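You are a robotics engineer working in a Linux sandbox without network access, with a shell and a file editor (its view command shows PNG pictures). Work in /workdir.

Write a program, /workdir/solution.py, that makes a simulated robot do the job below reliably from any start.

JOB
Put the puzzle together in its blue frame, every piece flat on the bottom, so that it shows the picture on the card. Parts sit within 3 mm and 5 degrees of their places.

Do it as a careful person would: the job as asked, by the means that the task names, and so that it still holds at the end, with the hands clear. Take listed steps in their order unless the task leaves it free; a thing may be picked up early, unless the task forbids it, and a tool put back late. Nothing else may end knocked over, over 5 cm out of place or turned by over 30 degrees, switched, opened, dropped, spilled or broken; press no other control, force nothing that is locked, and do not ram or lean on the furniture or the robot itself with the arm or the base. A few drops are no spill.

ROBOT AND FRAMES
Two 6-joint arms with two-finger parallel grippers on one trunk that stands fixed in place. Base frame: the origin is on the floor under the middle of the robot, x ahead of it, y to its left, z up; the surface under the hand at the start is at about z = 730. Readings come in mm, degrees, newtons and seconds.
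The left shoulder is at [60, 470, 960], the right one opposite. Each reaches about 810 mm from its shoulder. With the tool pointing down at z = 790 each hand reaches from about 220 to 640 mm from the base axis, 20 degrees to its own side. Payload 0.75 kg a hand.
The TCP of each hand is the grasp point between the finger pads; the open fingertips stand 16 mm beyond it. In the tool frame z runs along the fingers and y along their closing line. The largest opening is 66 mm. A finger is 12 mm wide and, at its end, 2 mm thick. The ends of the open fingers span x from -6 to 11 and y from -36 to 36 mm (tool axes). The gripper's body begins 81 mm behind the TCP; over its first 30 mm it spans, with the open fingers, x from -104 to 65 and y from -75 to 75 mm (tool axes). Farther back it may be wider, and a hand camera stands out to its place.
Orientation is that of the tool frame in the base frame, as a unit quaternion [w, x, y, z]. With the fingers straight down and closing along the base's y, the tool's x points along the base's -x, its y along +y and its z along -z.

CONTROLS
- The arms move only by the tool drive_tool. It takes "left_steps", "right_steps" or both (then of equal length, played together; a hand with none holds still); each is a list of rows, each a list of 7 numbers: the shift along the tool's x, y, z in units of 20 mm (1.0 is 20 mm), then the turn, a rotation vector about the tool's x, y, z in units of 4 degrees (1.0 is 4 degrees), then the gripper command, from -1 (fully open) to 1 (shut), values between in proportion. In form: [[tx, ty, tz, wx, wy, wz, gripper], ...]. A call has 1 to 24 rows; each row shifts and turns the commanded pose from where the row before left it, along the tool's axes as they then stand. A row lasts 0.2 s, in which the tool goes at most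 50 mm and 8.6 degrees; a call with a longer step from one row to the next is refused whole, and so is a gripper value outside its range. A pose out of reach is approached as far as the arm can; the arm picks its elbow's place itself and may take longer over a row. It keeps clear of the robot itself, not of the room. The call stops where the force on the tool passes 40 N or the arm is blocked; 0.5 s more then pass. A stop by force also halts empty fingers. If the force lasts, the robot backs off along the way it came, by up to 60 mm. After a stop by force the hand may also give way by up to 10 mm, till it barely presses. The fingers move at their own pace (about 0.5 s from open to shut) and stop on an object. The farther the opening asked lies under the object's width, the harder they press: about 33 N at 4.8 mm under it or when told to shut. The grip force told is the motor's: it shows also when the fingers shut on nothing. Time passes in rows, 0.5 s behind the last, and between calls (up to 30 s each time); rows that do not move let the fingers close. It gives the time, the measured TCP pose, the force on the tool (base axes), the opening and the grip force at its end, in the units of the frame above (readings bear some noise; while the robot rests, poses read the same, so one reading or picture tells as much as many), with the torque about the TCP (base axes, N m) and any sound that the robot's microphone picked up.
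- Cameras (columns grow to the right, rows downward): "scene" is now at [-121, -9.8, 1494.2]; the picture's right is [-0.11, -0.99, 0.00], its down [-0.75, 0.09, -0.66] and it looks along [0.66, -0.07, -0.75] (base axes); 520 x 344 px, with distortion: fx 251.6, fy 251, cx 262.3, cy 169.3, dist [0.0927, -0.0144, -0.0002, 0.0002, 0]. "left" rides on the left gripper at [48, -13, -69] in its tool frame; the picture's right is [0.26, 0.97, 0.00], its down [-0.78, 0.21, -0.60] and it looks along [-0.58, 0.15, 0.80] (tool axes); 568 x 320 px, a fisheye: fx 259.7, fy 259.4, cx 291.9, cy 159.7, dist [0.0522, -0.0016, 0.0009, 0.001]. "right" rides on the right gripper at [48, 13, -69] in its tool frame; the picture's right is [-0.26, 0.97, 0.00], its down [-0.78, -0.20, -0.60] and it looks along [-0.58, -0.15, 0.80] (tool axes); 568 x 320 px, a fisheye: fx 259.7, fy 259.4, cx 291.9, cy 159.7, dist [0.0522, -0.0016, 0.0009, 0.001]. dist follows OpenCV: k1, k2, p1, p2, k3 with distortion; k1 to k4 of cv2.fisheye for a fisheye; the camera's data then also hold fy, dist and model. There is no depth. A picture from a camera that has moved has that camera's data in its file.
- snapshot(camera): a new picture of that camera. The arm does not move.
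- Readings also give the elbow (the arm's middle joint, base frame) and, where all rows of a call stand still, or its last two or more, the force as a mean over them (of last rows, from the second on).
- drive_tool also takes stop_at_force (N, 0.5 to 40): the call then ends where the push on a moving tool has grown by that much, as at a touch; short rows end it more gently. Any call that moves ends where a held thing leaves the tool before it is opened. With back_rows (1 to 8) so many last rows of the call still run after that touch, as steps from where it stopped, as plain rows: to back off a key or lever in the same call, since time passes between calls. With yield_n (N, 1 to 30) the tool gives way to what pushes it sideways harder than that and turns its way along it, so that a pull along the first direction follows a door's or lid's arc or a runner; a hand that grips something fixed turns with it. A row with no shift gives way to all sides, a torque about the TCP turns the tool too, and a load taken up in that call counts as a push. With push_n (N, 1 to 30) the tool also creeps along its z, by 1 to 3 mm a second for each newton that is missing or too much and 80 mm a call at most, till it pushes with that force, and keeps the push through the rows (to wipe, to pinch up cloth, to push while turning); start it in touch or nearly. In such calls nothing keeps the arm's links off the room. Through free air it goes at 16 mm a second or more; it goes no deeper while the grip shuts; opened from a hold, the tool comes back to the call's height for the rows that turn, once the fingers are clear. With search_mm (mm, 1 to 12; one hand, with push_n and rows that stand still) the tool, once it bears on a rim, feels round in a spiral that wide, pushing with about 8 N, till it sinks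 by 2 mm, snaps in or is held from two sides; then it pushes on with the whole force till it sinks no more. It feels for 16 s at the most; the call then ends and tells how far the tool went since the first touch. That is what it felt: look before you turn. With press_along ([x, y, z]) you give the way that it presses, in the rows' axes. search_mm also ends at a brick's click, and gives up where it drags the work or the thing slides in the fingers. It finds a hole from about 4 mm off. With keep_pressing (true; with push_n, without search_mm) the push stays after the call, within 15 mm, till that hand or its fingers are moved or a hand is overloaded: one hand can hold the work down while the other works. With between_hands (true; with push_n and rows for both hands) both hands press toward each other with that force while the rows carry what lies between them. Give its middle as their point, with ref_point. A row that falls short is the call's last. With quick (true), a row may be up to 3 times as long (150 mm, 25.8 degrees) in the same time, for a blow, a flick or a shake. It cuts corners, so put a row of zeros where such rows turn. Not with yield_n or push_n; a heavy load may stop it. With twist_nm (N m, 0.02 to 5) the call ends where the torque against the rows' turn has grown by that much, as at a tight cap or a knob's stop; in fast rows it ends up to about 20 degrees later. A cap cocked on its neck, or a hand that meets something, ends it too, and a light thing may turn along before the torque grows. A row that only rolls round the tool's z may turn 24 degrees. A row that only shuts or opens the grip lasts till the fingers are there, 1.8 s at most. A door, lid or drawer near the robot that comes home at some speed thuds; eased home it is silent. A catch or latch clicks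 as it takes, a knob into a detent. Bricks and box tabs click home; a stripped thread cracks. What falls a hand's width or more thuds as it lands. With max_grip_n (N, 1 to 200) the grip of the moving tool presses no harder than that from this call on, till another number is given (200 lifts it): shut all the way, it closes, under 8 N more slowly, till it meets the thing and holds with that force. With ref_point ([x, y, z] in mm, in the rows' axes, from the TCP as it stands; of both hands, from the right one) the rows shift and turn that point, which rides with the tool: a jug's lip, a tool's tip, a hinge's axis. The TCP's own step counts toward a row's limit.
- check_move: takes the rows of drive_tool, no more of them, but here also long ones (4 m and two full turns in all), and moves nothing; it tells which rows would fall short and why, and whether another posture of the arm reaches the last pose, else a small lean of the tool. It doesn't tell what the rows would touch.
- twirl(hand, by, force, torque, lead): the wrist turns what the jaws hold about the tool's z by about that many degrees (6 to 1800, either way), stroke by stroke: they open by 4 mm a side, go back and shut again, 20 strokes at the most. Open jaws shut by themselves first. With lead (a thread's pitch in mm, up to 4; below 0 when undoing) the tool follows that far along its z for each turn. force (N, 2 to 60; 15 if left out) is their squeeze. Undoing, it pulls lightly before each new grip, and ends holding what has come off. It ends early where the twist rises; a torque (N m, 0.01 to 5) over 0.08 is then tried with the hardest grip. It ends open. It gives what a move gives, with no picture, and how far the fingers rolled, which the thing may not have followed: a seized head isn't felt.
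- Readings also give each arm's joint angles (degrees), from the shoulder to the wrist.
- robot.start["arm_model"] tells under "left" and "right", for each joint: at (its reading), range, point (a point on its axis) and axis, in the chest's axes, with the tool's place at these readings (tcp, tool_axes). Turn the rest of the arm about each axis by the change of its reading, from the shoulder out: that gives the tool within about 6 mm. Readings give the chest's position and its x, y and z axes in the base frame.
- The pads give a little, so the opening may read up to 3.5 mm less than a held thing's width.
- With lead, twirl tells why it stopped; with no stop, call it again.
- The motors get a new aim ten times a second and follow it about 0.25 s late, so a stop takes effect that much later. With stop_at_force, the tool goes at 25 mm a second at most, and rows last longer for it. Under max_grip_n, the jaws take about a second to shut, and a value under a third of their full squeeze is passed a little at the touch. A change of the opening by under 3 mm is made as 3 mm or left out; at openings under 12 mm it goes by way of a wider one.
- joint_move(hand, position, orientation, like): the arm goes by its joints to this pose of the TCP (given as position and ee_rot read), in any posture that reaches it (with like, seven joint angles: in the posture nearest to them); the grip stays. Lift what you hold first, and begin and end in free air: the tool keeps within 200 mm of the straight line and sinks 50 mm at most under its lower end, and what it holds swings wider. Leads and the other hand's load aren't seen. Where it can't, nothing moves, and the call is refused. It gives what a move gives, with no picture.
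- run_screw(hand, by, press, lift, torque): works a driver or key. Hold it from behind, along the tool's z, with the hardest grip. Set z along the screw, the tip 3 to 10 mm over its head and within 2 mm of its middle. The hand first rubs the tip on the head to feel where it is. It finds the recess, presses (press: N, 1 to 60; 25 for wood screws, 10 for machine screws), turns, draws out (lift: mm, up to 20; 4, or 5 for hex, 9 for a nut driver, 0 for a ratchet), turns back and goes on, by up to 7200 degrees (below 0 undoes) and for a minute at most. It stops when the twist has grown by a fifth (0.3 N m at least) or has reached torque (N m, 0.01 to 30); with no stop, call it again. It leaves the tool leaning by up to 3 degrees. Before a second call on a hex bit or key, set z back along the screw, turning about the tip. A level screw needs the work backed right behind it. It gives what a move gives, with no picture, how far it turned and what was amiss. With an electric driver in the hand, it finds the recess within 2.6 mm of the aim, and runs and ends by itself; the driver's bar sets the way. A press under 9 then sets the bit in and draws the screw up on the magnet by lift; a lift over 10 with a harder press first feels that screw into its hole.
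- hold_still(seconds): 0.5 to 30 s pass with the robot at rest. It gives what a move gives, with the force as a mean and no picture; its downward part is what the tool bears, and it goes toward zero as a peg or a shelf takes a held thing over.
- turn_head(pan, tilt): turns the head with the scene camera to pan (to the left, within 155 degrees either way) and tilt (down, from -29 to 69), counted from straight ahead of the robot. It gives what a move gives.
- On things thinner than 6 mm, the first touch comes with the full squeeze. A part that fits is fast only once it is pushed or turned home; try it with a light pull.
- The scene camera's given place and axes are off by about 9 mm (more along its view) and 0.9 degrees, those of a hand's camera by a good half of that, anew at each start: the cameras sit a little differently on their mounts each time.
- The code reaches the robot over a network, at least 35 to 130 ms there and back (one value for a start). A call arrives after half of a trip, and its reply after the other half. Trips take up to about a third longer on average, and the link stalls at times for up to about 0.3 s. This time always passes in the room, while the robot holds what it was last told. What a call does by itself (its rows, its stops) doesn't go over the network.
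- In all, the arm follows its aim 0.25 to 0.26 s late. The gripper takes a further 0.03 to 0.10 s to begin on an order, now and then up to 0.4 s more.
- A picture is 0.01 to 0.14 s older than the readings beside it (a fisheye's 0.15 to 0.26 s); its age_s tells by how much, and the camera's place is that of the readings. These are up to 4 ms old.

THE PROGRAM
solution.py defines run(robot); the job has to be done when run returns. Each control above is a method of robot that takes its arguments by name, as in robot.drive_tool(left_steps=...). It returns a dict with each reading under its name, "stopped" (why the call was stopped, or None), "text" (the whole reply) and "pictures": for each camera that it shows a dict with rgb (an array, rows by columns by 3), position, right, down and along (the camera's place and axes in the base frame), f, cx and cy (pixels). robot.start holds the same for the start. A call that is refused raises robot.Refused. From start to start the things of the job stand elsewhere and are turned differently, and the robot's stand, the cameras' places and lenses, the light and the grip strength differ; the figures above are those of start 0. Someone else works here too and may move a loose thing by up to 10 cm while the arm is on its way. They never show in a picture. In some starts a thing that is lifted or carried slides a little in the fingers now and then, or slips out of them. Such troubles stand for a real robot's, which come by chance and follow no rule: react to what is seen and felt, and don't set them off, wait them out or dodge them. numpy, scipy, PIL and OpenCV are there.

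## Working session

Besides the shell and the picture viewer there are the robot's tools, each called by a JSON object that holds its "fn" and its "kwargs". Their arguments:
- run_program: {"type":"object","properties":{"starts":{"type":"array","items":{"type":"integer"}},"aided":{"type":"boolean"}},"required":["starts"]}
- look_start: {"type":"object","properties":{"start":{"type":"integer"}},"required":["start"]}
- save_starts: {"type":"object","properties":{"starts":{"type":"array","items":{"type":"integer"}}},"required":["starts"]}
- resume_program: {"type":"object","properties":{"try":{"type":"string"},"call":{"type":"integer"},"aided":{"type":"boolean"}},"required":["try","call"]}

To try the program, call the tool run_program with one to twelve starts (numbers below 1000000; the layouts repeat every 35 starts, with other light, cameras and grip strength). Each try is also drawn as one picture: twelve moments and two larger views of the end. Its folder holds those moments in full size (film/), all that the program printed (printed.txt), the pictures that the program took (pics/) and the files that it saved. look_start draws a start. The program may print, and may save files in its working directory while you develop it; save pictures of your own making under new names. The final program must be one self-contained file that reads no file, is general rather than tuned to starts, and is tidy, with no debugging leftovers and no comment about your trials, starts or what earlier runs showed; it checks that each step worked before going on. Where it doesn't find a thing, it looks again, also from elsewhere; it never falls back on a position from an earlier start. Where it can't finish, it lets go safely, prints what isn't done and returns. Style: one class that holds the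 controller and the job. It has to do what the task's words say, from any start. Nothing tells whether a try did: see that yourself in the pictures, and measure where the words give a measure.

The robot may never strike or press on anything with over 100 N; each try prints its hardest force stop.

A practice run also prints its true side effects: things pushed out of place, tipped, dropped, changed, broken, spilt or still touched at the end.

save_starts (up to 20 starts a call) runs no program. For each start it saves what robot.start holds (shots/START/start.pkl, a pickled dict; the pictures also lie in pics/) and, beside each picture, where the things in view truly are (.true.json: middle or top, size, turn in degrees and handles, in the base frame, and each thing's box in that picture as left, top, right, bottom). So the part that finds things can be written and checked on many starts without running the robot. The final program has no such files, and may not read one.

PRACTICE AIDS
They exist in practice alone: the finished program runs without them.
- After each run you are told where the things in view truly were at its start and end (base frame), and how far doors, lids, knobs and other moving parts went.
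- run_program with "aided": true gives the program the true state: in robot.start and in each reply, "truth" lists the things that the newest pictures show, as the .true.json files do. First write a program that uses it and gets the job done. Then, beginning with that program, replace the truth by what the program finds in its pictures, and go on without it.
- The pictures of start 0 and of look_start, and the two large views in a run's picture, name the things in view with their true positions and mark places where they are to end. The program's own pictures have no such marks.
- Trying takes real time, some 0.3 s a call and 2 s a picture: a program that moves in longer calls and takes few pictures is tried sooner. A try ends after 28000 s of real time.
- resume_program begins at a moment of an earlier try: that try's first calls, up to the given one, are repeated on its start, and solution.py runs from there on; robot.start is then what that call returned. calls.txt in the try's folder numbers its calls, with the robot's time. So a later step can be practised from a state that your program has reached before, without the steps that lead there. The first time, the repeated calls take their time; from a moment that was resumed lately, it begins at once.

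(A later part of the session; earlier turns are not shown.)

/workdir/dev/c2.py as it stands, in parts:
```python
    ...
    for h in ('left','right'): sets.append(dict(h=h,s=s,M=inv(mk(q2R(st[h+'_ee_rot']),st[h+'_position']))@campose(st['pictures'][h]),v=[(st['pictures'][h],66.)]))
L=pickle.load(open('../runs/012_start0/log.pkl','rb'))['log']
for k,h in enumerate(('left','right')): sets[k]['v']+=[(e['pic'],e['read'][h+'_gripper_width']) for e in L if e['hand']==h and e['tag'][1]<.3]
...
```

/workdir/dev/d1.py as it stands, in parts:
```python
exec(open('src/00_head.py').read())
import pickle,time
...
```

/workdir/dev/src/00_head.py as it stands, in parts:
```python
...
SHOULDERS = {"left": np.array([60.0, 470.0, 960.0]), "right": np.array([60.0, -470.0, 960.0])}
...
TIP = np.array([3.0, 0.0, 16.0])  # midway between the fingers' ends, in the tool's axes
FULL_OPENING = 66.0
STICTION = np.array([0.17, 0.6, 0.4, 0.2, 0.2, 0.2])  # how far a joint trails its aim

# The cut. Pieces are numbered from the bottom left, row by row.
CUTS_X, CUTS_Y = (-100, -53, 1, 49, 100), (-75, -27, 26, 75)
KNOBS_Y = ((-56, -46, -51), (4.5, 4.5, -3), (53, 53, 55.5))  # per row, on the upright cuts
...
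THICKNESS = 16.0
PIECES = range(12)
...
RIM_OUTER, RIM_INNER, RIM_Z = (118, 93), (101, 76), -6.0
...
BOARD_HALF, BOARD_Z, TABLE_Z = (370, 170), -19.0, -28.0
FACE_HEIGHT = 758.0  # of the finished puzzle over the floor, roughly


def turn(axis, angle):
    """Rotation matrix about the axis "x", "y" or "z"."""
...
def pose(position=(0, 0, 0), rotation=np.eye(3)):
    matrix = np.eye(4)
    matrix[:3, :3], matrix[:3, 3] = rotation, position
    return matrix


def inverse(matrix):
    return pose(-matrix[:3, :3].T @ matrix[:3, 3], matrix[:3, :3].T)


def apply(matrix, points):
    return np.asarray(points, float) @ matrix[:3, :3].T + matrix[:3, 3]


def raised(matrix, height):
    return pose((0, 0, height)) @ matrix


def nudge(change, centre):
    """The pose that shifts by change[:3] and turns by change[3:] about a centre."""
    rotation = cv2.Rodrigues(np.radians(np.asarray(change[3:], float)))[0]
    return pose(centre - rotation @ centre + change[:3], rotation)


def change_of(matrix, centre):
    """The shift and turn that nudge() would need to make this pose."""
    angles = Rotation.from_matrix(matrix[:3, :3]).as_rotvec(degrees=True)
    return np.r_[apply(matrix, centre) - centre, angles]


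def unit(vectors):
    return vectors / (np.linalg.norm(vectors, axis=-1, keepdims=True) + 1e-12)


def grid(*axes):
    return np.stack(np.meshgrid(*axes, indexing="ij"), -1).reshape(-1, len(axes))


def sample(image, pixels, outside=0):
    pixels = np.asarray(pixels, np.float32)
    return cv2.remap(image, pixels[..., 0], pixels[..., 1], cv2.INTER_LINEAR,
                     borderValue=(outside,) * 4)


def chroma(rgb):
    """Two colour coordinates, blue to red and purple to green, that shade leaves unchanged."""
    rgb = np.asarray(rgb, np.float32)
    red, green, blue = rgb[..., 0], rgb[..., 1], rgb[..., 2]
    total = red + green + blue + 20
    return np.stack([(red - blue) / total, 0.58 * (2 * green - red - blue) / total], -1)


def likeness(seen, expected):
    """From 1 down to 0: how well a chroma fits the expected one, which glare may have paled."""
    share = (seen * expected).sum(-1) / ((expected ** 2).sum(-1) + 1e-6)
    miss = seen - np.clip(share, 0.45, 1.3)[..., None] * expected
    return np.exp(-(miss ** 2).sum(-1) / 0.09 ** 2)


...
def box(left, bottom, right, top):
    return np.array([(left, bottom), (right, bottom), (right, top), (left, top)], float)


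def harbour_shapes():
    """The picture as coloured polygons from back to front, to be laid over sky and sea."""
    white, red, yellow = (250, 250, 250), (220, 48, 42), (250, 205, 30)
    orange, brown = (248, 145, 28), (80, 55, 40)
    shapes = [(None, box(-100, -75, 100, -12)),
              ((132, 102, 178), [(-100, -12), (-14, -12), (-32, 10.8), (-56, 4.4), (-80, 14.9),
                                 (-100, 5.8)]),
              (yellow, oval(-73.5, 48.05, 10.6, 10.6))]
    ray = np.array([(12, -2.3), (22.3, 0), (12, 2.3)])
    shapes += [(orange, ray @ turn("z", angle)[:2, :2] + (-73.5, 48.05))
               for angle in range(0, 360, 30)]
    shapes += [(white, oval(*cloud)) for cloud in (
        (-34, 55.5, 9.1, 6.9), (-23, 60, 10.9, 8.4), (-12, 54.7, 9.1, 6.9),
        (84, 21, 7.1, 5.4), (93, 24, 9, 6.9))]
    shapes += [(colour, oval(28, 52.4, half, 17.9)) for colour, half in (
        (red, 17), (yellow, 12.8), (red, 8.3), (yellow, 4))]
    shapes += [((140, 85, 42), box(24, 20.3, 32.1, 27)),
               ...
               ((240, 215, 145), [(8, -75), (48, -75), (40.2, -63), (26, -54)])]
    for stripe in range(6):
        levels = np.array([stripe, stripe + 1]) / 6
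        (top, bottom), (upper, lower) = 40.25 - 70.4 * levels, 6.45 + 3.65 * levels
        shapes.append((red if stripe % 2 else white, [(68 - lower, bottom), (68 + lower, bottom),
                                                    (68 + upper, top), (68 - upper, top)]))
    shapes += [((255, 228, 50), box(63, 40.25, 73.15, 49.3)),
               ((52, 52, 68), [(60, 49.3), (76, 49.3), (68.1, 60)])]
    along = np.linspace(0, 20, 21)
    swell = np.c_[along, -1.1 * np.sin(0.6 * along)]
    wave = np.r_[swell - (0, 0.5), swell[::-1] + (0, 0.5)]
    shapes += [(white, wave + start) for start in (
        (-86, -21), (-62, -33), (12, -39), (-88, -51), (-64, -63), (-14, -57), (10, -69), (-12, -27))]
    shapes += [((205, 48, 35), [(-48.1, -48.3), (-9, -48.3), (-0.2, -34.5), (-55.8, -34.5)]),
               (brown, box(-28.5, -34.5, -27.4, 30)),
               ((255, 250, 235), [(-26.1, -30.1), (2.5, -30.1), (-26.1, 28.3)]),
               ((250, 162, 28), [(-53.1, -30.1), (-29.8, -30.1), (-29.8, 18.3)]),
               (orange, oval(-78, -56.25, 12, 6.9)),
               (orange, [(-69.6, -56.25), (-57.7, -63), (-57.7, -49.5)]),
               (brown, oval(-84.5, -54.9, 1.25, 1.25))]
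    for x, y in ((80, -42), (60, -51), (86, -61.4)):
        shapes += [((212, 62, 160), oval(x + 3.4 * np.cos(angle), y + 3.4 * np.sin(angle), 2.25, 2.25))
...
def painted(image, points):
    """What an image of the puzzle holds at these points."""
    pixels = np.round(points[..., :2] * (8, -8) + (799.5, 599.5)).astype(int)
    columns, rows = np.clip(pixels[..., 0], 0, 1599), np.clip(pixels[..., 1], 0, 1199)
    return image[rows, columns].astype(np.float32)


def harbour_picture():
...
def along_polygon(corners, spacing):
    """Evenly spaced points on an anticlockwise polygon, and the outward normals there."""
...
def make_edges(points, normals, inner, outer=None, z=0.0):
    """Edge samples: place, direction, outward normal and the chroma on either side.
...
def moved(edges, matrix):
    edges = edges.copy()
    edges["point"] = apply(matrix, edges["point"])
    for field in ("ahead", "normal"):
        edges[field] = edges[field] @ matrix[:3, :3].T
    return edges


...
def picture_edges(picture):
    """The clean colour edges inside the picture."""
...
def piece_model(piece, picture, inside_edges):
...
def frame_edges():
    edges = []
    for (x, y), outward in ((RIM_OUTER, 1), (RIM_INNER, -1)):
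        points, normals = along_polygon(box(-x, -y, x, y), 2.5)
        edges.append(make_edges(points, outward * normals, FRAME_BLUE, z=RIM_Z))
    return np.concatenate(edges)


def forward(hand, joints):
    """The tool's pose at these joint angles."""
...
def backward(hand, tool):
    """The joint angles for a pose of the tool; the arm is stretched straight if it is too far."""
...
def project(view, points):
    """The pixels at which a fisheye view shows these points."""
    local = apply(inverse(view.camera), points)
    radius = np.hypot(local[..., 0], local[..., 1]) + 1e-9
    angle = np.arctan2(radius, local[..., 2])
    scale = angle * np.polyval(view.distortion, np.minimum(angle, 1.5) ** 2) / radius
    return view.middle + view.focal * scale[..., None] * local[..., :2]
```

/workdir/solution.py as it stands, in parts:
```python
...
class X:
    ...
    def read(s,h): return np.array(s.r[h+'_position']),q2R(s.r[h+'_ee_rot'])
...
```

View /workdir/dev/out/m.png

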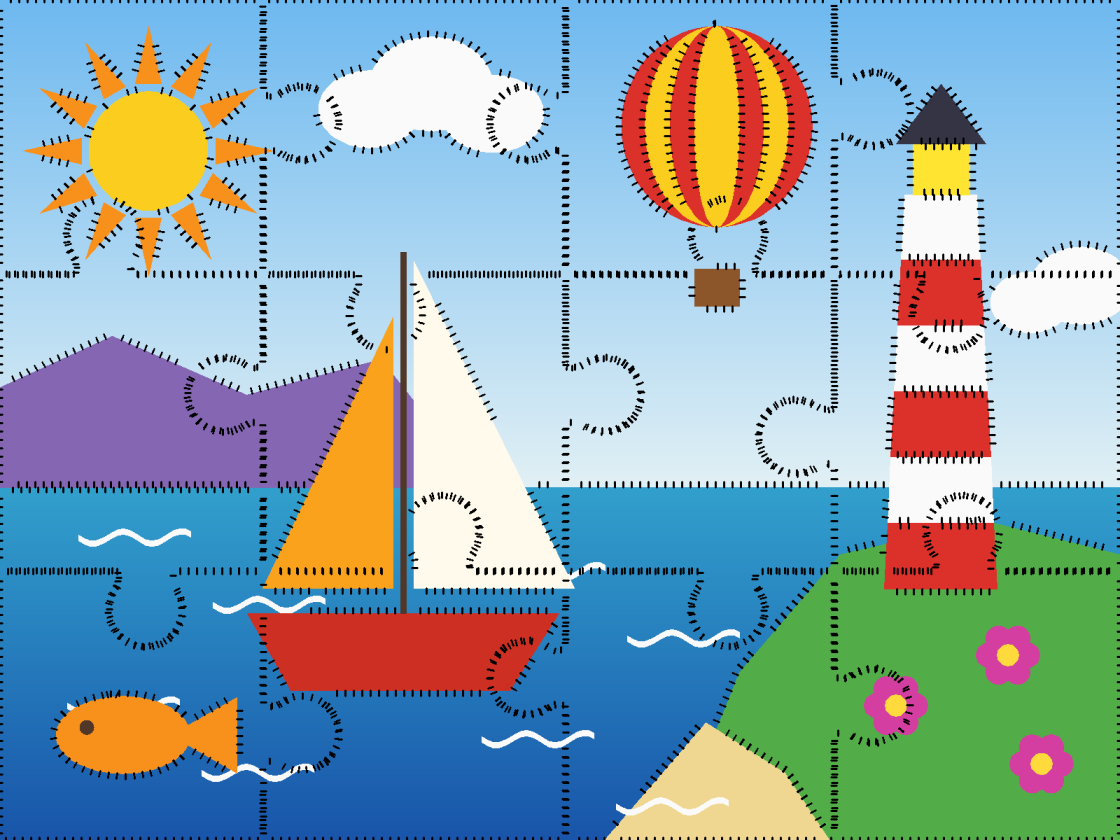

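```bash
cd /workdir/dev; python - <<'EOF'
s=open('src/00_head.py').read()
i=s.index("    along = np.linspace(0, 20, 21)");j=s.index("    shapes += [((205, 48, 35)")
w=s[i:j];s=s[:i]+s[j:]
s=s.replace("    ray = np.array([(12",w+"    ray = np.array([(12")
s=s.replace("FULL_OPENING = 66.0\n","""FULL_OPENING = 66.0
HAND_BODY = np.array([(x, y, z) for xs, half, zs in (((-5, 11), 36, (16,)), ((40, 75), 35, (-55, -100)),
                                                    ((-104, 65), 75, (-81, -130)), ((-50, 50), 50, (-200,)))
                      for x in xs for y in (-half, half) for z in zs], float)
""")
s=s.replace("FACE_HEIGHT = 758.0  # of the finished puzzle over the floor, roughly\n","""FACE_HEIGHT = 758.0  # of the finished puzzle over the floor, roughly
CARD_SCALE, CARD_LEAN, CARD_HEIGHT, CARD_TOP = 1.4, 25.0, 850.0, 955.0
CARRY_HEIGHT = 805.0
""")
s+='''

def finger_line(edge, opening, side, lengths):
    """Points on a finger's edge, in the tool's axes, at these distances from its start."""
    start, slope = {"end": ((7.8, 0, 16), (-1, 0, 0)),
                    "back": ((-1.9, 0, 16), (-0.355, 0.097, -1)),
                    "front": ((7.8, 2.28, 16), (0.208, 0.417, -1))}[edge]
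    return (np.add(start, (0, opening / 2, 0)) + np.outer(lengths, slope)) * (1, side, 1)


def finger_edges(opening):
    """The fingers' silhouette near their ends."""
    parts = []
    for side in (1, -1):
        for edge, lengths, outward in (("end", np.linspace(1.5, 8.2, 10), (0, 0, 1)),
                                       ("back", np.linspace(2, 32, 16), (-1, 0, 0)),
                                       ("front", np.linspace(2, 25, 16), (0.3, side, 0))):
            points = finger_line(edge, opening, side, lengths)
            edges = make_edges(points[:, :2], points[:, :2], (1, 1, 1))
            edges["point"], edges["ahead"], edges["normal"] = points, unit(points[1] - points[0]), outward
            parts.append(edges)
    return np.concatenate(parts)


def colour_features(hue):
    """Blue, warm and green channels that are about zero on the board, the table and bare card."""
    warmth, green = hue[..., 0], hue[..., 1]
    features = np.stack([np.maximum(0.03 - warmth, 0), np.maximum(warmth - 0.27, 0),
                         green - np.clip(green, -0.04, 0.06)], -1)
    return np.tanh(features * 4).astype(np.float32)


def upright(heading, lean=0.0):
    """The tool pointing down with its camera on the side `heading`; lean tips it that way."""
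    return turn("z", heading) @ turn("x", 180) @ turn("y", lean)
'''
open('src/00_head.py','w').write(s)
EOF
cat > src/10_motion.py <<'EOF'


class PuzzleJob:
    """The controller of both arms, what their cameras make out, and the job's steps."""

    def __init__(self, robot):
        self.robot = robot
        self.picture = harbour_picture()
        self.inside_edges = picture_edges(self.picture)
        self.models = [piece_model(piece, self.picture, self.inside_edges) for piece in PIECES]
        self.rim_edges = frame_edges()
        self.templates = self.make_templates()
        self.frame = None  # its pose
        self.card = None  # the pose of its picture
        self.loose = {}  # piece: where it was last seen, and how surely
        self.placed = {}  # piece: its pose in the frame
        self.arms = {hand: SimpleNamespace(
            hand=hand, offsets=np.zeros(6), slack=np.zeros(6), command=-1.0, tints=[], held=None,
            parked=False) for hand in SHOULDERS}
        self.take_readings(robot.start)
        for arm in self.arms.values():
            arm.aim = arm.joints.copy()
            shot = robot.start["pictures"][arm.hand]
            axes = np.array([shot["right"], shot["down"], shot["along"]]).T
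            camera = pose(shot["position"], Rotation.from_matrix(axes).as_matrix())
            arm.mount = inverse(self.tool(arm)) @ camera

    # ---- Moving the arms ----

    def take_readings(self, reply):
        for hand, arm in self.arms.items():
            rotation = Rotation.from_quat(np.roll(reply[f"{hand}_ee_rot"], -1)).as_matrix()
            arm.joints = backward(hand, pose(reply[f"{hand}_position"], rotation))
            arm.opening = reply[f"{hand}_gripper_width"]

    def tool(self, arm):
        """Where the tool truly is: the readings, less the joints' estimated errors."""
        return forward(arm.hand, arm.joints + arm.offsets)

    def drive(self, arm, aims, rest=0, **options):
        """Lead the commanded pose through these joint aims. False if the arm was stopped."""
        poses = [forward(arm.hand, joints) for joints in [arm.aim, *aims]]
        rows = self.rows_between(poses, arm.command) + [[0] * 6 + [arm.command]] * rest
        before, finished = arm.joints, True
        for first in range(0, len(rows), 24):
            reply = self.robot.drive_tool(**{f"{arm.hand}_steps": rows[first:first + 24]}, **options)
            self.take_readings(reply)
            if reply["stopped"] or "short" in reply["text"]:
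                finished = False
                break
        if not finished:
            arm.aim, arm.slack = arm.joints.copy(), np.zeros(6)
        elif aims:
            went = arm.joints - before
            slack = np.clip(arm.slack + aims[-1] - arm.aim - went, -STICTION, STICTION)
            arm.aim, arm.slack = aims[-1], np.where(abs(went) > 0.12, np.sign(went) * STICTION, slack)
        return finished

    @staticmethod
    def rows_between(poses, command):
        steps = [change_of(inverse(a) @ b, np.zeros(3)) for a, b in zip(poses, poses[1:])]
        return [[*(step[:3] / 20).tolist(), *(step[3:] / 4).tolist(), command] for step in steps]

    def set_opening(self, arm, opening):
        arm.command = float(np.clip(1 - 2 * opening / FULL_OPENING, -1, 1))
        self.drive(arm, [], rest=2)

    def step(self, arm, goal, pace=12.0):
        """A short straight move to a true pose, allowing for each joint's stiction."""
        needed = backward(arm.hand, goal) - arm.offsets - arm.joints
        wanted = abs(needed) > (0.015, 0.015, 0.02, 0.04, 0.04, 0.12)
        take_up = np.sign(needed) * STICTION * wanted - arm.slack
        change = change_of(goal @ inverse(self.tool(arm)), goal[:3, 3])
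        count = int(max(np.linalg.norm(change[:3]) / pace, np.linalg.norm(change[3:]) / 4)) + 1
        aims = [arm.aim + take_up + needed * wanted * part / count for part in range(1, count + 1)]
        return self.drive(arm, aims, rest=int(count > 1))

    def clearance(self, tool):
        """How far the hand stays from the card."""
        body = apply(tool, HAND_BODY)
        if self.card is None:
            return max(body[:, 2].min() - CARD_TOP, 500 - body[:, 0].max())
        local = apply(inverse(self.card), body)
        return max(body[:, 2].min() - CARD_TOP, local[:, 2].min(),
                   local[:, 0].min() - 155, -155 - local[:, 0].max())

    def reachable(self, hand, tool, margin=0.0):
        """The joint angles for a pose if they keep a margin from their limits, else None."""
        joints = backward(hand, tool)
        lowest = np.array([-120, -50, 17, -115, 12, -170]) + margin
        highest = np.array([120, 67, 160, 115, 118, 170]) - margin
        return joints if np.all((joints > lowest) & (joints < highest)) else None

    def leg(self, hand, start, end):
        """Joint angles that take the fingertips straight from pose to pose, or None."""
        first, last = backward(hand, start), backward(hand, end)
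        tips = apply(start, TIP), apply(end, TIP)
        swing = np.linalg.norm(change_of(end @ inverse(start), TIP)[3:])
        count = int(max(np.linalg.norm(tips[1] - tips[0]) / 35, swing / 7)) + 1
        least_room = min(10, self.clearance(start), self.clearance(end)) - 1
        while True:
            tools = [start]
            for part in np.arange(1, count + 1) / count:
                rotation = forward(hand, first + part * (last - first))[:3, :3]
                tools.append(pose(tips[0] + part * (tips[1] - tips[0]) - rotation @ TIP, rotation))
            rows = np.array(self.rows_between(tools, 0))
            if np.linalg.norm(rows[:, 3:6], axis=1).max() < 1.8:
                break
            count += 1 + count // 8
        path = [self.reachable(hand, tool, -2.0) for tool in tools[1:]]
        blocked = any(joints is None for joints in path)
        return None if blocked or min(map(self.clearance, tools)) < least_room else path

    def route(self, hand, start, goal):
        """A path that rises clear of the pieces, crosses over and comes down, or None."""
        def above(tool, height):
            return raised(tool, max(0.0, height - apply(tool, TIP)[2]))

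        def drawn_in(tool):
            joints = backward(hand, tool)
            joints[1:5] = 20, 95, 0, 65
            return forward(hand, joints)

        up, over = above(start, CARRY_HEIGHT), above(goal, CARRY_HEIGHT)
        for detour in ([], [above(up, 880), above(over, 880)], [drawn_in(goal)],
                       [drawn_in(start), drawn_in(goal)]):
            stops = [start, up, *detour, over, goal]
            legs = [self.leg(hand, a, b) for a, b in zip(stops, stops[1:]) if not np.allclose(a, b)]
            if all(legs):
                return [joints for leg in legs for joints in leg]
        return None

    def travel(self, arm, goal):
        """Take the tool to a true pose, with the other arm out of the way."""
        for other in self.arms.values():
            if other is not arm and not other.parked:
                self.park(other)
        arm.parked = False
        return self.follow(arm, self.route(arm.hand, self.tool(arm), goal))

    def follow(self, arm, path):
        if not path:
            return path is not None
        path = np.array([arm.joints] + [joints - arm.offsets for joints in path])
        aims, lead = [], arm.aim - arm.joints
        for joints, heading in zip(path[1:], np.diff(path, axis=0)):
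            lead = lead + 0.6 * (np.where(abs(heading) > 0.05, np.sign(heading) * STICTION, lead) - lead)
            aims.append(joints + lead)
        finished = self.drive(arm, aims, rest=1)
        if finished:
            arm.slack = np.clip(lead, -STICTION, STICTION)
        return finished

    def park(self, arm):
        joints = np.array([-8 if arm.hand == "left" else -12, 0, 95, 0, 80, 0], float)
        joints[5] = np.clip(arm.joints[5], -100, 100)
        goal = forward(arm.hand, joints)
        arm.parked = self.follow(arm, self.route(arm.hand, self.tool(arm), goal))

    def viewpoints(self, arm, target, distance, leans):
        """Reachable tool poses whose camera has a point in clear view, by heading and lean."""
        sight = np.array([-np.sin(np.radians(17)), 0, np.cos(np.radians(17))])
        found = {}
        for heading, lean in itertools.product(range(-180, 180, 45), leans):
            rotation = upright(heading, lean)
            tool = pose(target - rotation @ (arm.mount[:3, 3] + distance * sight), rotation)
            if (self.reachable(arm.hand, tool, 6.0) is not None and self.clearance(tool) > 20
                    and apply(tool, HAND_BODY)[:, 0].min() > 175):
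                found[heading, lean] = tool
        return found
EOF
cat > src/20_vision.py <<'EOF'

    # ---- Reading the pictures ----

    def look(self, arm):
        """A new view from the arm's camera, with its colour cast taken out."""
        shot = self.robot.snapshot(camera=arm.hand)["pictures"][arm.hand]
        return self.make_view(arm, shot)

    def make_view(self, arm, shot):
        rgb = np.asarray(shot["rgb"], np.float32)
        pixels = rgb[::4, ::4].reshape(-1, 3)
        hue = chroma(pixels)
        plain = ((pixels.min(1) > 120) & (pixels.max(1) < 250)
                 & (abs(hue[:, 0] - 0.05) < 0.09) & (abs(hue[:, 1]) < 0.05))
        if plain.sum() > 500 and len(arm.tints) < 12:
            arm.tints.append(np.median(unit(pixels[plain]), 0) / unit(np.array([1.06, 1.02, 0.92])))
        if arm.tints:
            rgb = rgb / np.median(arm.tints, 0).astype(np.float32)
        view = SimpleNamespace(
            arm=arm, rgb=rgb, hue=chroma(rgb), joints=arm.joints, camera=self.tool(arm) @ arm.mount,
            middle=np.array([shot["cx"], shot["cy"]]), focal=np.array([shot["f"], shot["fy"]]),
            distortion=np.r_[np.asarray(shot["dist"])[3::-1], 1])
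        view.free = np.zeros(rgb.shape[:2], np.uint8)
        cv2.circle(view.free, tuple(view.middle.astype(int).tolist()), 285, 1, -1)
        lengths = np.arange(0, 81, 5)
        for side in (1, -1):
            outline = np.r_[finger_line("front", arm.opening, side, lengths[::-1]),
                            finger_line("back", arm.opening, side, lengths)]
            self.hide(view, project(view, apply(self.tool(arm), outline)))
        return view

    @staticmethod
    def hide(view, pixels):
        """Mark a polygon of the view, with a small border, as not to be read."""
        polygon = [np.round(pixels).astype(np.int32)]
        view.free = view.free.copy()
        cv2.fillPoly(view.free, polygon, 0)
        cv2.polylines(view.free, polygon, True, 0, 5)

    @staticmethod
    def colour_edges(profile, slope, edges):
        """How well each step along the search lines passes from the inner to the outer colour."""
        hue = chroma(profile)
        inside, outside = np.roll(hue, 4, 1), np.roll(hue, -4, 1)
        inner, outer = edges["inner"][:, None], edges["outer"][:, None]
        differs = 1 - np.exp(-((inside - outside) ** 2).sum(-1) / 0.08 ** 2)
        strength = np.linalg.norm(slope, axis=2) + abs(slope[..., 0] - slope[..., 2])
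        fits = np.where(np.isnan(outer[..., 0]), differs, likeness(outside, np.nan_to_num(outer)))
        return strength, likeness(inside, inner) * fits

    @staticmethod
    def dark_edges(profile, slope, edges):
        """How well each step along the search lines passes from a dark finger to the light."""
        return np.maximum(slope.mean(2), 0), np.roll(profile.max(2), 5, 1) < 100

    def find_edges(self, view, edges, reach, judge):
        """For each modelled edge: its pixel, the direction across it, and the seen edge's offset."""
        pixels = project(view, edges["point"])
        across = unit(project(view, edges["point"] + 0.1 * edges["ahead"]) - pixels)[:, ::-1] * (1, -1)
        outward = project(view, edges["point"] + 0.1 * edges["normal"]) - pixels
        across *= np.sign((across * outward).sum(1, keepdims=True))
        steps = np.arange(-reach - 4, reach + 4.1, 0.5)
        lines = pixels[:, None] + steps[:, None] * across[:, None]
        profile = sample(view.rgb, lines)
        strength, fits = judge(profile, 2 * gaussian_filter1d(profile, 1.4, axis=1, order=1), edges)
        free = sample(view.free, lines) > 0
        peak = (strength >= np.roll(strength, 1, 1)) & (strength >= np.roll(strength, -1, 1))
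        score = np.minimum(strength, 60) * fits * peak * np.roll(free, 3, 1) * np.roll(free, -3, 1)
        score *= (abs(steps) <= reach) * np.exp(-0.5 * (steps / reach) ** 2)
        row, best = np.arange(len(edges)), np.clip(score.argmax(1), 1, len(steps) - 2)
        before, top, after = (strength[row, best + shift] for shift in (-1, 0, 1))
        offsets = steps[best] + 0.25 * (before - after) / np.minimum(before - 2 * top + after, -1e-6)
        found = (score[row, best] > 4) & (fits[row, best] > 0.25)
        return pixels, across, np.where(found, offsets, np.nan), free[:, len(steps) // 2]

    def fit(self, view, edges, start, freedom, reaches, judge=None):
        """Move a model from a pose till its edges lie on the view's.

        freedom: how far it may plausibly shift and turn, in its own axes. reaches: the search
        widths in pixels, from coarse to fine. The result has the pose, the number and the share of
        visible edge samples that fit, and how uncertain the position remains.
        """
        centre, change = edges["point"].mean(0), np.zeros(6)
        stiffness = np.diag(1 / np.square(np.asarray(freedom, float)))
        for reach in reaches:
            current = start @ nudge(change, centre)
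            placed = moved(edges, current)
            pixels, across, offsets, free = self.find_edges(view, placed, reach,
                                                            judge or self.colour_edges)
            found = ~np.isnan(offsets)
            points, offsets = edges["point"][found], offsets[found]
            slopes = np.stack([((project(view, apply(start @ nudge(change + 0.01 * axis, centre), points))
                                 - pixels[found]) * across[found]).sum(1) * 100
                               for axis in np.eye(6)], 1)
            noise, update = max(0.35, reach / 5), np.zeros(6)
            for loosen in (3, 2, 1.5, 1, 1, 1):
                misses = offsets - slopes @ update
                weights = 0.15 / (noise ** 2 + (misses / loosen) ** 2)
                information = slopes.T @ (slopes * weights[:, None]) + stiffness
                update = np.linalg.solve(information, slopes.T @ (offsets * weights) - stiffness @ change)
            change = change + update
        count = int((abs(offsets - slopes @ update) < 0.7).sum())
        return SimpleNamespace(pose=start @ nudge(change, centre), count=count,
                               support=count / max(free.sum(), 0.3 * len(edges)),
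                               doubt=np.sqrt(np.diag(np.linalg.inv(information))))

    @staticmethod
    def best_pose(view, features, points, expected, poses):
        """Among many poses of a model, the one where the view best agrees with its colours."""
        expected = expected - expected.mean(0)
        features = cv2.GaussianBlur(features, (0, 0), 2.5).reshape(*view.free.shape, -1)
        features = features * view.free[..., None]
        scores = []
        for first in range(0, len(poses), 2000):
            batch = poses[first:first + 2000]
            places = np.einsum("nij,kj->nki", batch[:, :3, :3], points) + batch[:, None, :3, 3]
            seen = sample(features, project(view, places)).reshape(len(batch), len(points), -1)
            scores.append((seen * expected).sum((1, 2)))
        return poses[np.concatenate(scores).argmax()]

    def find_frame(self, view, near, spread):
        """Search around a pose for the blue rim. The fit, or None."""
        rim, beside = (along_polygon(box(-100 - out, -75 - out, 100 + out, 75 + out), 16)[0]
                       for out in (9.5, 30))
        within = along_polygon(box(-88, -63, 88, 63), 16)[0]
        for piece in self.placed:
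            within = within[painted(self.models[piece].mask, within) == 0]
        points = np.r_[rim, beside, within]
        expected = (np.arange(len(points)) < len(rim))[:, None] * 1.0
        shifts = np.arange(-spread, spread + 1, 10)
        poses = np.array([near @ pose((x, y, z), turn("z", yaw))
                          for yaw in range(-15, 16, 6) for z in (-20, 0, 20)
                          for x, y in grid(shifts, shifts)])
        start = self.best_pose(view, colour_features(view.hue)[..., 0],
                               np.c_[points, np.full(len(points), RIM_Z)], expected, poses)
        fit = self.fit(view, self.landmarks(), start, (30, 30, 30, 6, 6, 6), (16, 12, 8, 5, 3, 2))
        return fit if fit.support > 0.35 and fit.doubt.max() < 1.0 else None

    def landmarks(self):
        """The edges of the frame and of the pieces in it, in the puzzle's axes."""
        return np.concatenate([self.rim_edges] + [moved(self.models[piece].edges, place)
                                                  for piece, place in self.placed.items()])

    def find_card(self, view):
        """The pose of the card's picture, if the view shows the harbour on it, else None."""
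        points = grid(np.linspace(-92, 92, 13), np.linspace(-68, 68, 10), [0])
        expected = colour_features(chroma(painted(cv2.blur(self.picture, (60, 60)), points)))
        ahead, aside = self.frame[:2, 3]
        poses = np.array([pose((x, y, CARD_HEIGHT), turn("z", yaw - 90) @ turn("x", 90 - CARD_LEAN))
                          for yaw in range(-30, 31, 10) for x in np.arange(ahead + 200, ahead + 440, 15)
                          for y in np.arange(aside - 200, aside + 201, 12)])
        start = self.best_pose(view, colour_features(view.hue), points * CARD_SCALE, expected, poses)
        edges = self.inside_edges.copy()
        edges["point"] *= CARD_SCALE
        fit = self.fit(view, edges, start, (20, 20, 20, 4, 8, 3), (10, 8, 5, 3, 2))
        return fit.pose if fit.support > 0.3 else None

    def make_templates(self):
        """Every piece from above at 36 turns, 2.5 mm to the pixel: colours, and the area judged."""
        offsets = grid(np.arange(-18, 19), np.arange(-18, 19)) * 2.5
        features = colour_features(chroma(self.picture[::4, ::4]))
        colours, areas = [], []
        for model in self.models:
            mask = model.mask[::4, ::4]
            layers = np.dstack([features * mask[..., None], cv2.dilate(mask, np.ones((21, 21)))])
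            layers = cv2.GaussianBlur(layers, (0, 0), 3, borderType=cv2.BORDER_CONSTANT)
            for yaw in range(0, 360, 10):
                points = offsets @ turn("z", yaw)[:2, :2] + model.centre[:2]
                patch = sample(layers, (points * (2, -2) + (199.5, 149.5))[None])[0]
                distance = np.abs(points) - (100, 75)
                colours.append(patch[:, :3].T.ravel())
                areas.append(np.maximum(patch[:, 3], (distance.max(1) > -1) & (distance.max(1) < 5)
                                        & (np.abs(points - model.centre[:2]).max(1) < 32)))
        colours, areas = np.array(colours), np.array(areas, np.float32)
        return colours, areas, (colours.reshape(len(areas), 3, -1) ** 2).sum(1)

    def match_pieces(self, view, middle, half, pieces):
        """Where in an area the view looks like one of these pieces: (score, piece, pose), best first."""
        height = self.frame[2, 3] + BOARD_Z + THICKNESS - 2
        xs, ys = (np.arange(centre - size - 45, centre + size + 45, 2.5)
                  for centre, size in zip(middle, half))
        points = grid(xs, ys, [height]).reshape(len(xs), len(ys), 3)
        pixels = project(view, points)
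        sight = view.camera[:3, 3] - points
        free = (sample(view.free, pixels) > 0) & (sight[..., 2] > 0.45 * np.linalg.norm(sight, axis=2))
        free &= ~self.on_fixtures(points)
        blur = max(0.3, 250 / np.linalg.norm(view.camera[:3, 3] - (*middle, height)) - 0.4)
        features = sample(cv2.GaussianBlur(colour_features(view.hue), (0, 0), blur), pixels) * free[..., None]
        layers = np.dstack([features, (features ** 2).sum(2), free]).astype(np.float32)
        windows = np.lib.stride_tricks.sliding_window_view(layers, (37, 37), (0, 1))
        busy = cv2.blur(np.sqrt(layers[..., 3]), (13, 13))[18:-18, 18:-18]
        spots = np.argwhere((busy > 0.12) & (busy > 0.6 * cv2.dilate(busy, np.ones((13, 13)))))
        chosen = (np.array(pieces)[:, None] * 36 + np.arange(36)).ravel()
        colours, areas, energies = (part[chosen] for part in self.templates)
        scores = np.zeros((len(spots), len(chosen)), np.float32)
        for first in range(0, len(spots), 1000):
            patches = windows[tuple(spots[first:first + 1000].T)].reshape(-1, 5, 37 * 37)
            agreement = patches[:, :3].reshape(len(patches), -1) @ colours.T
            shown = patches[:, 4] @ energies.T / energies.sum(1)
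            norm = np.sqrt((patches[:, 3] @ areas.T + 2) * (shown * energies.sum(1) + 2))
            scores[first:first + 1000] = agreement / norm * np.minimum(1, 0.55 + 0.5 * shown)
        matches = []
        while scores.size and scores.max() > 0.6 and len(matches) < 60:
            spot, template = np.unravel_index(scores.argmax(), scores.shape)
            piece, yaw = divmod(int(chosen[template]), 36)
            place = pose(points[tuple(spots[spot] + 18)], turn("z", 10 * yaw))
            matches.append((float(scores[spot, template]), piece, place @ pose(-self.models[piece].centre)))
            near = np.linalg.norm(spots - spots[spot], axis=1) < 14
            rivals = scores[near]
            rivals[(rivals < scores[spot, template] - 0.06) | (chosen // 36 == piece)] = 0
            scores[near] = rivals
        return matches

    def on_fixtures(self, points):
        """Which points lie on the rim, on a piece in the frame, or at the card and behind it."""
        local = apply(inverse(self.frame), points)
        outside = (np.abs(local[..., :2]) - RIM_OUTER).max(-1)
        covered = (outside < 4) & (outside > -21)
        for piece in self.placed:
            covered |= (outside < 0) & (painted(self.models[piece].mask, local) > 0)
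        if self.card is not None:
            covered |= apply(inverse(self.card), points)[..., 2] < 5
        return covered

    def fit_piece(self, view, piece, start, coarse=True):
        """Fit a piece near a pose, trying tilted starts too if a level one doesn't do."""
        model = self.models[piece]
        scale = view.focal[0] / np.linalg.norm(apply(start, model.centre) - view.camera[:3, 3])
        reaches = [max(2.0, round(width * scale)) for width in (5, 3.5, 2, 1, 0.5)]
        best = None
        for tilt in ((0, 0), (13, 0), (-13, 0), (0, 13), (0, -13)):
            guess = start @ nudge((0, 0, 0, *tilt, 0), model.centre)
            fit = self.fit(view, model.edges, guess, (5, 5, 6, 5, 5, 6), reaches)
            if best is None or fit.support > best.support:
                best = fit
            if best.support > 0.7 or not coarse:
                break
        return best
EOF
cat > src/30_survey.py <<'EOF'

    # ---- Getting to know the arms and the table ----

    def calibrate_mount(self, arm, view):
        """Find where the camera sits on the hand from how it sees the fingertips."""
        edges, tool = finger_edges(arm.opening), self.tool(arm)
        view = SimpleNamespace(**{**vars(view), "free": np.ones_like(view.free)})
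        light = np.minimum(view.rgb.max(2), 130) / 130
        aside = np.cross(edges["ahead"], unit(edges["point"] - arm.mount[:3, 3]))
        aside = unit(aside * (aside * edges["normal"]).sum(1, keepdims=True))
        sight = arm.mount[:3, :3] @ np.diag([1, 1, 2])
        poses = np.array([tool @ pose(sight @ shift) for shift in grid(*[np.arange(-10, 11)] * 3)])
        start = self.best_pose(view, light, np.r_[edges["point"] + 1.3 * aside, edges["point"] - 1.3 * aside],
                               np.repeat([[1.0], [-1.0]], len(edges), 0), poses)
        fit = self.fit(view, edges, start, (4, 4, 4, 0.4, 0.4, 0.4), (5, 3, 2, 2), self.dark_edges)
        if fit.support > 0.8:
            arm.mount = inverse(fit.pose) @ view.camera
        return fit.support > 0.8

    def sight_frame(self, arm, sightings, near, spread):
        """Look for the frame from where the arm is, and refine the arms' joint errors by it."""
        view = self.look(arm)
        if not arm.mounted:
            arm.mounted = self.calibrate_mount(arm, view)
            view = self.make_view(arm, view.shot)
        fit = self.find_frame(view, near, spread)
        if fit:
            sightings.append((arm, arm.joints, inverse(view.camera) @ fit.pose))
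            self.solve_offsets(sightings)
        return view, fit

    def solve_offsets(self, sightings):
        """The joint errors and the frame's pose that make all sightings of it agree."""
        def unpack(values):
            offsets = dict(zip(self.arms, values[:12].reshape(2, 6)))
            return offsets, pose(values[12:15], turn("z", values[15]))

        def misses(values):
            offsets, frame = unpack(values)
            parts = [values[:12] / np.tile((1.2, 0.8, 0.8, 3, 2, 2.5), 2),
                     [(values[14] - FACE_HEIGHT) / 3, (values[15] + 90) / 4]]
            for arm, joints, seen in sightings:
                found = forward(arm.hand, joints + offsets[arm.hand]) @ arm.mount @ seen
                parts.append(change_of(inverse(frame) @ found, np.zeros(3)) / (2, 2, 1, 0.4, 0.4, 0.3))
            return np.concatenate(parts)

        arm, joints, seen = sightings[-1]
        guess = (forward(arm.hand, joints + arm.offsets) @ arm.mount @ seen)[:3, 3]
        values = least_squares(misses, np.r_[np.zeros(12), guess, -90], loss="soft_l1", f_scale=2).x
        offsets, self.frame = unpack(values)
        for hand, arm in self.arms.items():
            arm.offsets = offsets[hand]

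    def calibrate(self):
        """View the frame from several postures of each arm. The views, or None if it isn't found."""
        right, sightings, views = self.arms["right"], [], []
        for arm in self.arms.values():
            arm.mounted = False
            self.set_opening(arm, FULL_OPENING)
        for x, y in ((400, -180), (330, -80), (450, -300), (330, -400), (400, 0)):
            near = pose((x, y, FACE_HEIGHT), turn("z", -90))
            spots = self.viewpoints(right, near[:3, 3], 380, (15, 30, 45))
            if spots and self.travel(right, min(spots.values(), key=lambda tool: self.effort(right, tool))):
                view, fit = self.sight_frame(right, sightings, near, 150)
                if fit:
                    views.append(view)
                    break
        else:
            return None
        for arm in (right, self.arms["left"]):
            spots = self.viewpoints(arm, self.frame[:3, 3], 350, (0, 15, 30, 45, 60))
            if len(spots) < 6:
                spots = self.viewpoints(arm, self.frame[:3, 3], 430, (15, 30, 40, 50, 60))
            spots = list(spots.values())
            for tool in self.spread_out(arm, spots, 4):
                if self.travel(arm, tool):
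                    views.append(self.sight_frame(arm, sightings, self.frame, 70)[0])
        return views

    def effort(self, arm, tool):
        """Roughly how long the way to a pose is, in degrees of the joints."""
        return np.abs(backward(arm.hand, tool) - arm.joints) @ (2, 1, 1, 0.5, 0.5, 1)

    def spread_out(self, arm, tools, count):
        """Up to `count` of these poses that differ most, in an order that saves turning."""
        postures = np.array([backward(arm.hand, tool) for tool in tools]).reshape(-1, 6)
        weighted, chosen = postures * (2, 1, 1, 1, 1, 0.6), []
        for _ in range(min(count, len(tools))):
            others = weighted[chosen] if chosen else weighted.mean(0, keepdims=True)
            chosen.append(np.linalg.norm(weighted[:, None] - others, axis=2).min(1).argmax())
        chosen.sort(key=lambda index: postures[index, 5], reverse=bool(arm.joints[5] > 0))
        return [tools[index] for index in chosen]

    def refresh(self, view):
        """Place an earlier view's camera by what is now known of its arm."""
        view.camera = forward(view.arm.hand, view.joints + view.arm.offsets) @ view.arm.mount
        return view
EOF
sed -i 's/arm=arm, rgb=rgb, hue/arm=arm, shot=shot, rgb=rgb, hue/' src/20_vision.py
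cat > src/dbg.py <<'EOF'


import pickle, time
np.set_printoptions(precision=2, suppress=True, linewidth=200)
class Spy:
    def __init__(s, robot): s.r = robot; s.log = []; s.start = robot.start; s.Refused = robot.Refused; s.job = None; s.tag = ''; s.t = 0
    def __getattr__(s, name):
        def call(**kw):
            rep = getattr(s.r, name)(**kw); s.t = rep.get('time_s', s.t)
            e = dict(name=name, kw=kw, tag=s.tag, t=s.t, rep={k: v for k, v in rep.items() if k != 'pictures'})
            if name == 'snapshot':
                shot = dict(rep['pictures'][kw['camera']]); shot['rgb'] = None; e['shot'] = shot; e['n'] = sum(x['name'] == 'snapshot' for x in s.log)
                j = s.job
                e['state'] = pickle.loads(pickle.dumps(dict(arms=j.arms, frame=j.frame, card=j.card, loose=j.loose, placed=j.placed)))
            if name == 'drive_tool' and (rep['stopped'] or 'short' in rep['text']): print('STOP', s.tag, rep['stopped'], rep['text'][:300].replace('\n', '|'))
            s.log.append(e); return rep
        return call
def spied(robot, cls, method):
    spy = Spy(robot); job = spy.job = cls(spy); t = time.process_time()
    try: getattr(job, method)()
    finally:
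        pickle.dump(dict(log=spy.log, start=robot.start), open('log.pkl', 'wb')); print('cpu', round(time.process_time() - t), 'sim', spy.t, 'calls', len(spy.log))
EOF
cat > e1.py <<'EOF'
class T(PuzzleJob):
    def go(s):
        views = s.calibrate()
        for a in s.arms.values(): print(a.hand, a.mounted, a.offsets, a.mount[:3, 3])
        print('frame', s.frame[:3, 3], np.degrees(np.arctan2(s.frame[1, 0], s.frame[0, 0])), len(views))
        s.robot.tag = 'survey'
        for hand, pts in (('left', ((-130, 280), (0, 330), (130, 280))), ('right', ((150, 0), (130, -280), (0, -330), (-130, -280), (-130, 0)))):
            arm = s.arms[hand]
            for d in pts:
                sp = s.viewpoints(arm, s.frame[:3, 3] + (*d, 0), 340, (0, 15, 30, 45))
                if sp:
                    k = min(sp, key=lambda k: s.effort(arm, sp[k]) + 4 * abs(k[1] - 15))
                    if s.travel(arm, sp[k]): s.look(arm)
                    else: print('no travel', d, k)
                else: print('no view', d)
def run(robot): spied(robot, T, 'go')
EOF
cat > mk.sh <<'EOF'
#!/bin/bash
cd /workdir/dev; cat src/[0-8]*.py src/dbg.py $1 > ../solution.py; python -m py_compile ../solution.py
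EOF
chmod +x mk.sh; ./mk.sh e1.py
```

```text
(no output)
```

{"fn": "run_program", "kwargs": {"starts": [1]}}

```text
start 1: the program ran to its end; ended at 64 s after 43 calls; force stops 0; side effects: none; picture: runs/014_start1/film.png
truly, at the start (base frame, mm): puzzle piece middle [476.0, -12.0, 747.0], turned -20.0 degrees; puzzle piece middle [225.0, 70.0, 747.0], turned 104.0 degrees; puzzle piece middle [481.0, -268.0, 747.0], turned -6.0 degrees; puzzle piece middle [482.0, 94.0, 747.0], turned 102.0 degrees; puzzle piece middle [476.0, -466.0, 747.0], turned -97.0 degrees; puzzle piece middle [217.0, -477.0, 747.0], turned 84.0 degrees; puzzle piece middle [245.0, 208.0, 747.0], turned -35.0 degrees; puzzle piece middle [293.0, -577.0, 738.0], turned -74.0 degrees; puzzle piece middle [343.0, 162.0, 747.0], turned -123.0 degrees; puzzle piece middle [330.0, 63.0, 747.0], turned 179.0 degrees; puzzle piece middle [476.0, -168.0, 747.0], turned 24.0 degrees; puzzle piece middle [363.0, -329.0, 747.0], turned 63.0 degrees; puzzle frame middle [330.0, -125.0, 745.0], turned -90.0 degrees; cream project board middle [330.0, -125.0, 737.0], turned -90.0 degrees; harbour picture card middle [660.0, -17.0, 841.0], turned -110.0 degrees
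truly, at the end (base frame, mm): puzzle piece middle [476.0, -12.0, 747.0], turned -20.0 degrees; puzzle piece middle [225.0, 70.0, 747.0], turned 104.0 degrees; puzzle piece middle [481.0, -268.0, 747.0], turned -6.0 degrees; puzzle piece middle [482.0, 94.0, 747.0], turned 102.0 degrees; puzzle piece middle [476.0, -466.0, 747.0], turned -97.0 degrees; puzzle piece middle [217.0, -477.0, 747.0], turned 84.0 degrees; puzzle piece middle [245.0, 208.0, 747.0], turned -35.0 degrees; puzzle piece middle [293.0, -577.0, 738.0], turned -74.0 degrees; puzzle piece middle [343.0, 162.0, 747.0], turned -123.0 degrees; puzzle piece middle [330.0, 63.0, 747.0], turned 179.0 degrees; puzzle piece middle [476.0, -168.0, 747.0], turned 24.0 degrees; puzzle piece middle [363.0, -329.0, 747.0], turned 63.0 degrees; puzzle frame middle [330.0, -125.0, 745.0], turned -90.0 degrees; cream project board middle [330.0, -125.0, 737.0], turned -90.0 degrees
left True [-0.22 -0.19 -0.29  0.95  1.32 -2.21] [ 48.64 -11.94 -74.91]
right True [-1.51 -0.45  0.26  5.03  0.07  1.95] [ 50.07  12.93 -67.71]
frame [ 328.09 -122.07  755.67] -89.67322100364441 9
cpu 4 sim 64.3 calls 43
```

```bash
cd /workdir/dev; ls ../runs/014_start1/pics | head -8; cat > rep.py <<'EOF'
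import glob, pickle, time, json, sys
for f in sorted(glob.glob('/workdir/dev/src/[0-8]*.py')): SRC = globals().get('SRC', '') + open(f).read()
exec(SRC)
np.set_printoptions(precision=2, suppress=True, linewidth=200)
SIZES=[(60,47),(53,61),(74,47),(50,61),(46,79),(80,52),(47,79),(64,52),(60,48),(53,62),(74,48),(50,62)]
class Run:
    def __init__(s, name):
        s.dir = glob.glob(f'/workdir/runs/{name}*')[0]; d = pickle.load(open(s.dir + '/log.pkl', 'rb')); s.log = d['log']
        s.job = PuzzleJob(SimpleNamespace(start=d['start'])); s.snaps = [e for e in s.log if e['name'] == 'snapshot']
        s.files = sorted(f for f in glob.glob(s.dir + '/pics/*.png') if not f.split('/')[-1].startswith('000'))
        s.num = int(s.dir.split('start')[-1])
    def state(s, n):
        for k, v in pickle.loads(pickle.dumps(s.snaps[n]['state'])).items(): setattr(s.job, k, v)
    def view(s, n, final=False):
        e = s.snaps[n]; s.state(n); h = e['kw']['camera']
        if final:
            st = s.snaps[-1]['state']; s.job.frame = st['frame']; s.job.arms[h].offsets = st['arms'][h].offsets; s.job.arms[h].mount = st['arms'][h].mount
        shot = dict(e['shot']); shot['rgb'] = cv2.imread(s.files[n])[:, :, ::-1]
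        return s.job.make_view(s.job.arms[h], shot)
    def truth(s):
        out = {}
        for f in glob.glob(f'/workdir/shots/{s.num % 35}/pics/*.true.json'):
            for t in json.load(open(f))['things']:
                if t['name'] == 'puzzle piece': out[SIZES.index(tuple(map(int, t['size'][:2])))] = t
                else: out[t['name']] = t
        return out
def canvas(v, k=1.4, mask=False):
    im = np.clip(v.rgb[:, :, ::-1], 0, 255).astype(np.uint8)
    if mask: im[v.free == 0] = im[v.free == 0] * 0.6 + (0, 0, 80)
    return cv2.resize(im, None, fx=k, fy=k, interpolation=cv2.INTER_CUBIC)
def dots(im, v, P, col=(0, 255, 0), r=0):
    k = im.shape[1] / 568
    for u in project(v, P):
        if np.isfinite(u).all() and abs(u).max() < 2000: cv2.circle(im, tuple(np.round((u + .5) * k - .5).astype(int).tolist()), r, col, -1)
def text(im, t, p=(5, 18), col=(0, 0, 255)): cv2.putText(im, t, tuple(map(int, p)), 0, .55, col, 2)
def sheet(ims, cols):
    ims = list(ims)
    while len(ims) % cols: ims.append(ims[0] * 0)
    cv2.imwrite('/workdir/dev/out/m.png', np.vstack([np.hstack(ims[i:i + cols]) for i in range(0, len(ims), cols)]))
def yaw_of(T): return np.degrees(np.arctan2(T[1, 0], T[0, 0]))
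def bbc(m): return (m.outline.min(0) + m.outline.max(0)) / 2
EOF
cat > d2.py <<'EOF'
exec(open('rep.py').read())
R=Run('014');j=R.job;ims=[];tr=R.truth();print(len(R.files),len(R.snaps))
for n in range(len(R.snaps)):
    v=R.view(n,True);im=canvas(v,.9,True);t=time.time()
    f=j.find_frame(v,j.frame,30) if n<9 else None
    c=j.find_card(v)
    if f: dots(im,v,apply(f.pose,j.rim_edges['point']));print(n,'frame',round(f.support,2),f.count,f.doubt,change_of(inverse(j.frame)@f.pose,np.zeros(3)))
    if c is not None: print('  card',c[:3,3],yaw_of(c),np.degrees(np.arcsin(c[2,2])));dots(im,v,apply(c,j.inside_edges['point']*1.4))
    text(im,str(n));ims.append(im)
sheet(ims[:15],3)
EOF
rm -f out/m.png; python d2.py
```

```text
000_left.json
000_left.png
000_right.json
000_right.png
000_scene.json
000_scene.png
006_right.json
006_right.png
18 18
  card [659.2   -8.94 850.48] -109.43953779770311 29.55519936037753
1 frame 0.88 541 [0.24 0.14 0.38 0.34 0.36 0.09] [ 0.06  0.54  0.54  0.48 -0.24 -0.02]
  card [658.24 -10.9  853.65] -109.34749021606405 29.0973253337349
2 frame 0.81 367 [0.34 0.22 0.51 0.45 0.39 0.14] [ 0.9  -0.43 -1.69  0.08 -0.79  0.18]
3 frame 0.81 374 [0.19 0.28 0.45 0.73 0.43 0.1 ] [-0.19 -0.41 -0.11 -0.88 -1.18  0.14]
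4 frame 0.86 482 [0.29 0.15 0.35 0.22 0.12 0.1 ] [-0.38  0.52  0.35  0.38 -0.51 -0.11]
5 frame 0.85 427 [0.28 0.17 0.38 0.3  0.37 0.14] [-1.48 -0.46  0.48  0.75  0.79 -0.27]
  card [661.79 -10.91 853.13] -109.43729455311637 29.31009390277948
7 frame 0.66 331 [0.32 0.3  0.71 0.83 0.38 0.12] [-0.52  1.07  0.71 -0.45  2.09 -0.38]
  card [660.97 -12.67 851.83] -109.85021098885228 28.778725440864445
8 frame 0.78 428 [0.37 0.18 0.67 0.37 0.23 0.12] [-0.9   0.01 -0.32  0.27 -1.55  0.2 ]
  card [661.47 -14.36 850.32] -110.38588235476294 28.524256759323357
  card [661.06 -15.74 849.66] -110.06753815714977 29.14538064407457
  card [661.49 -14.62 854.64] -109.64278985660809 28.87777046915122
  card [657.73  -2.55 853.07] -109.45128949606367 29.637276992613998
```

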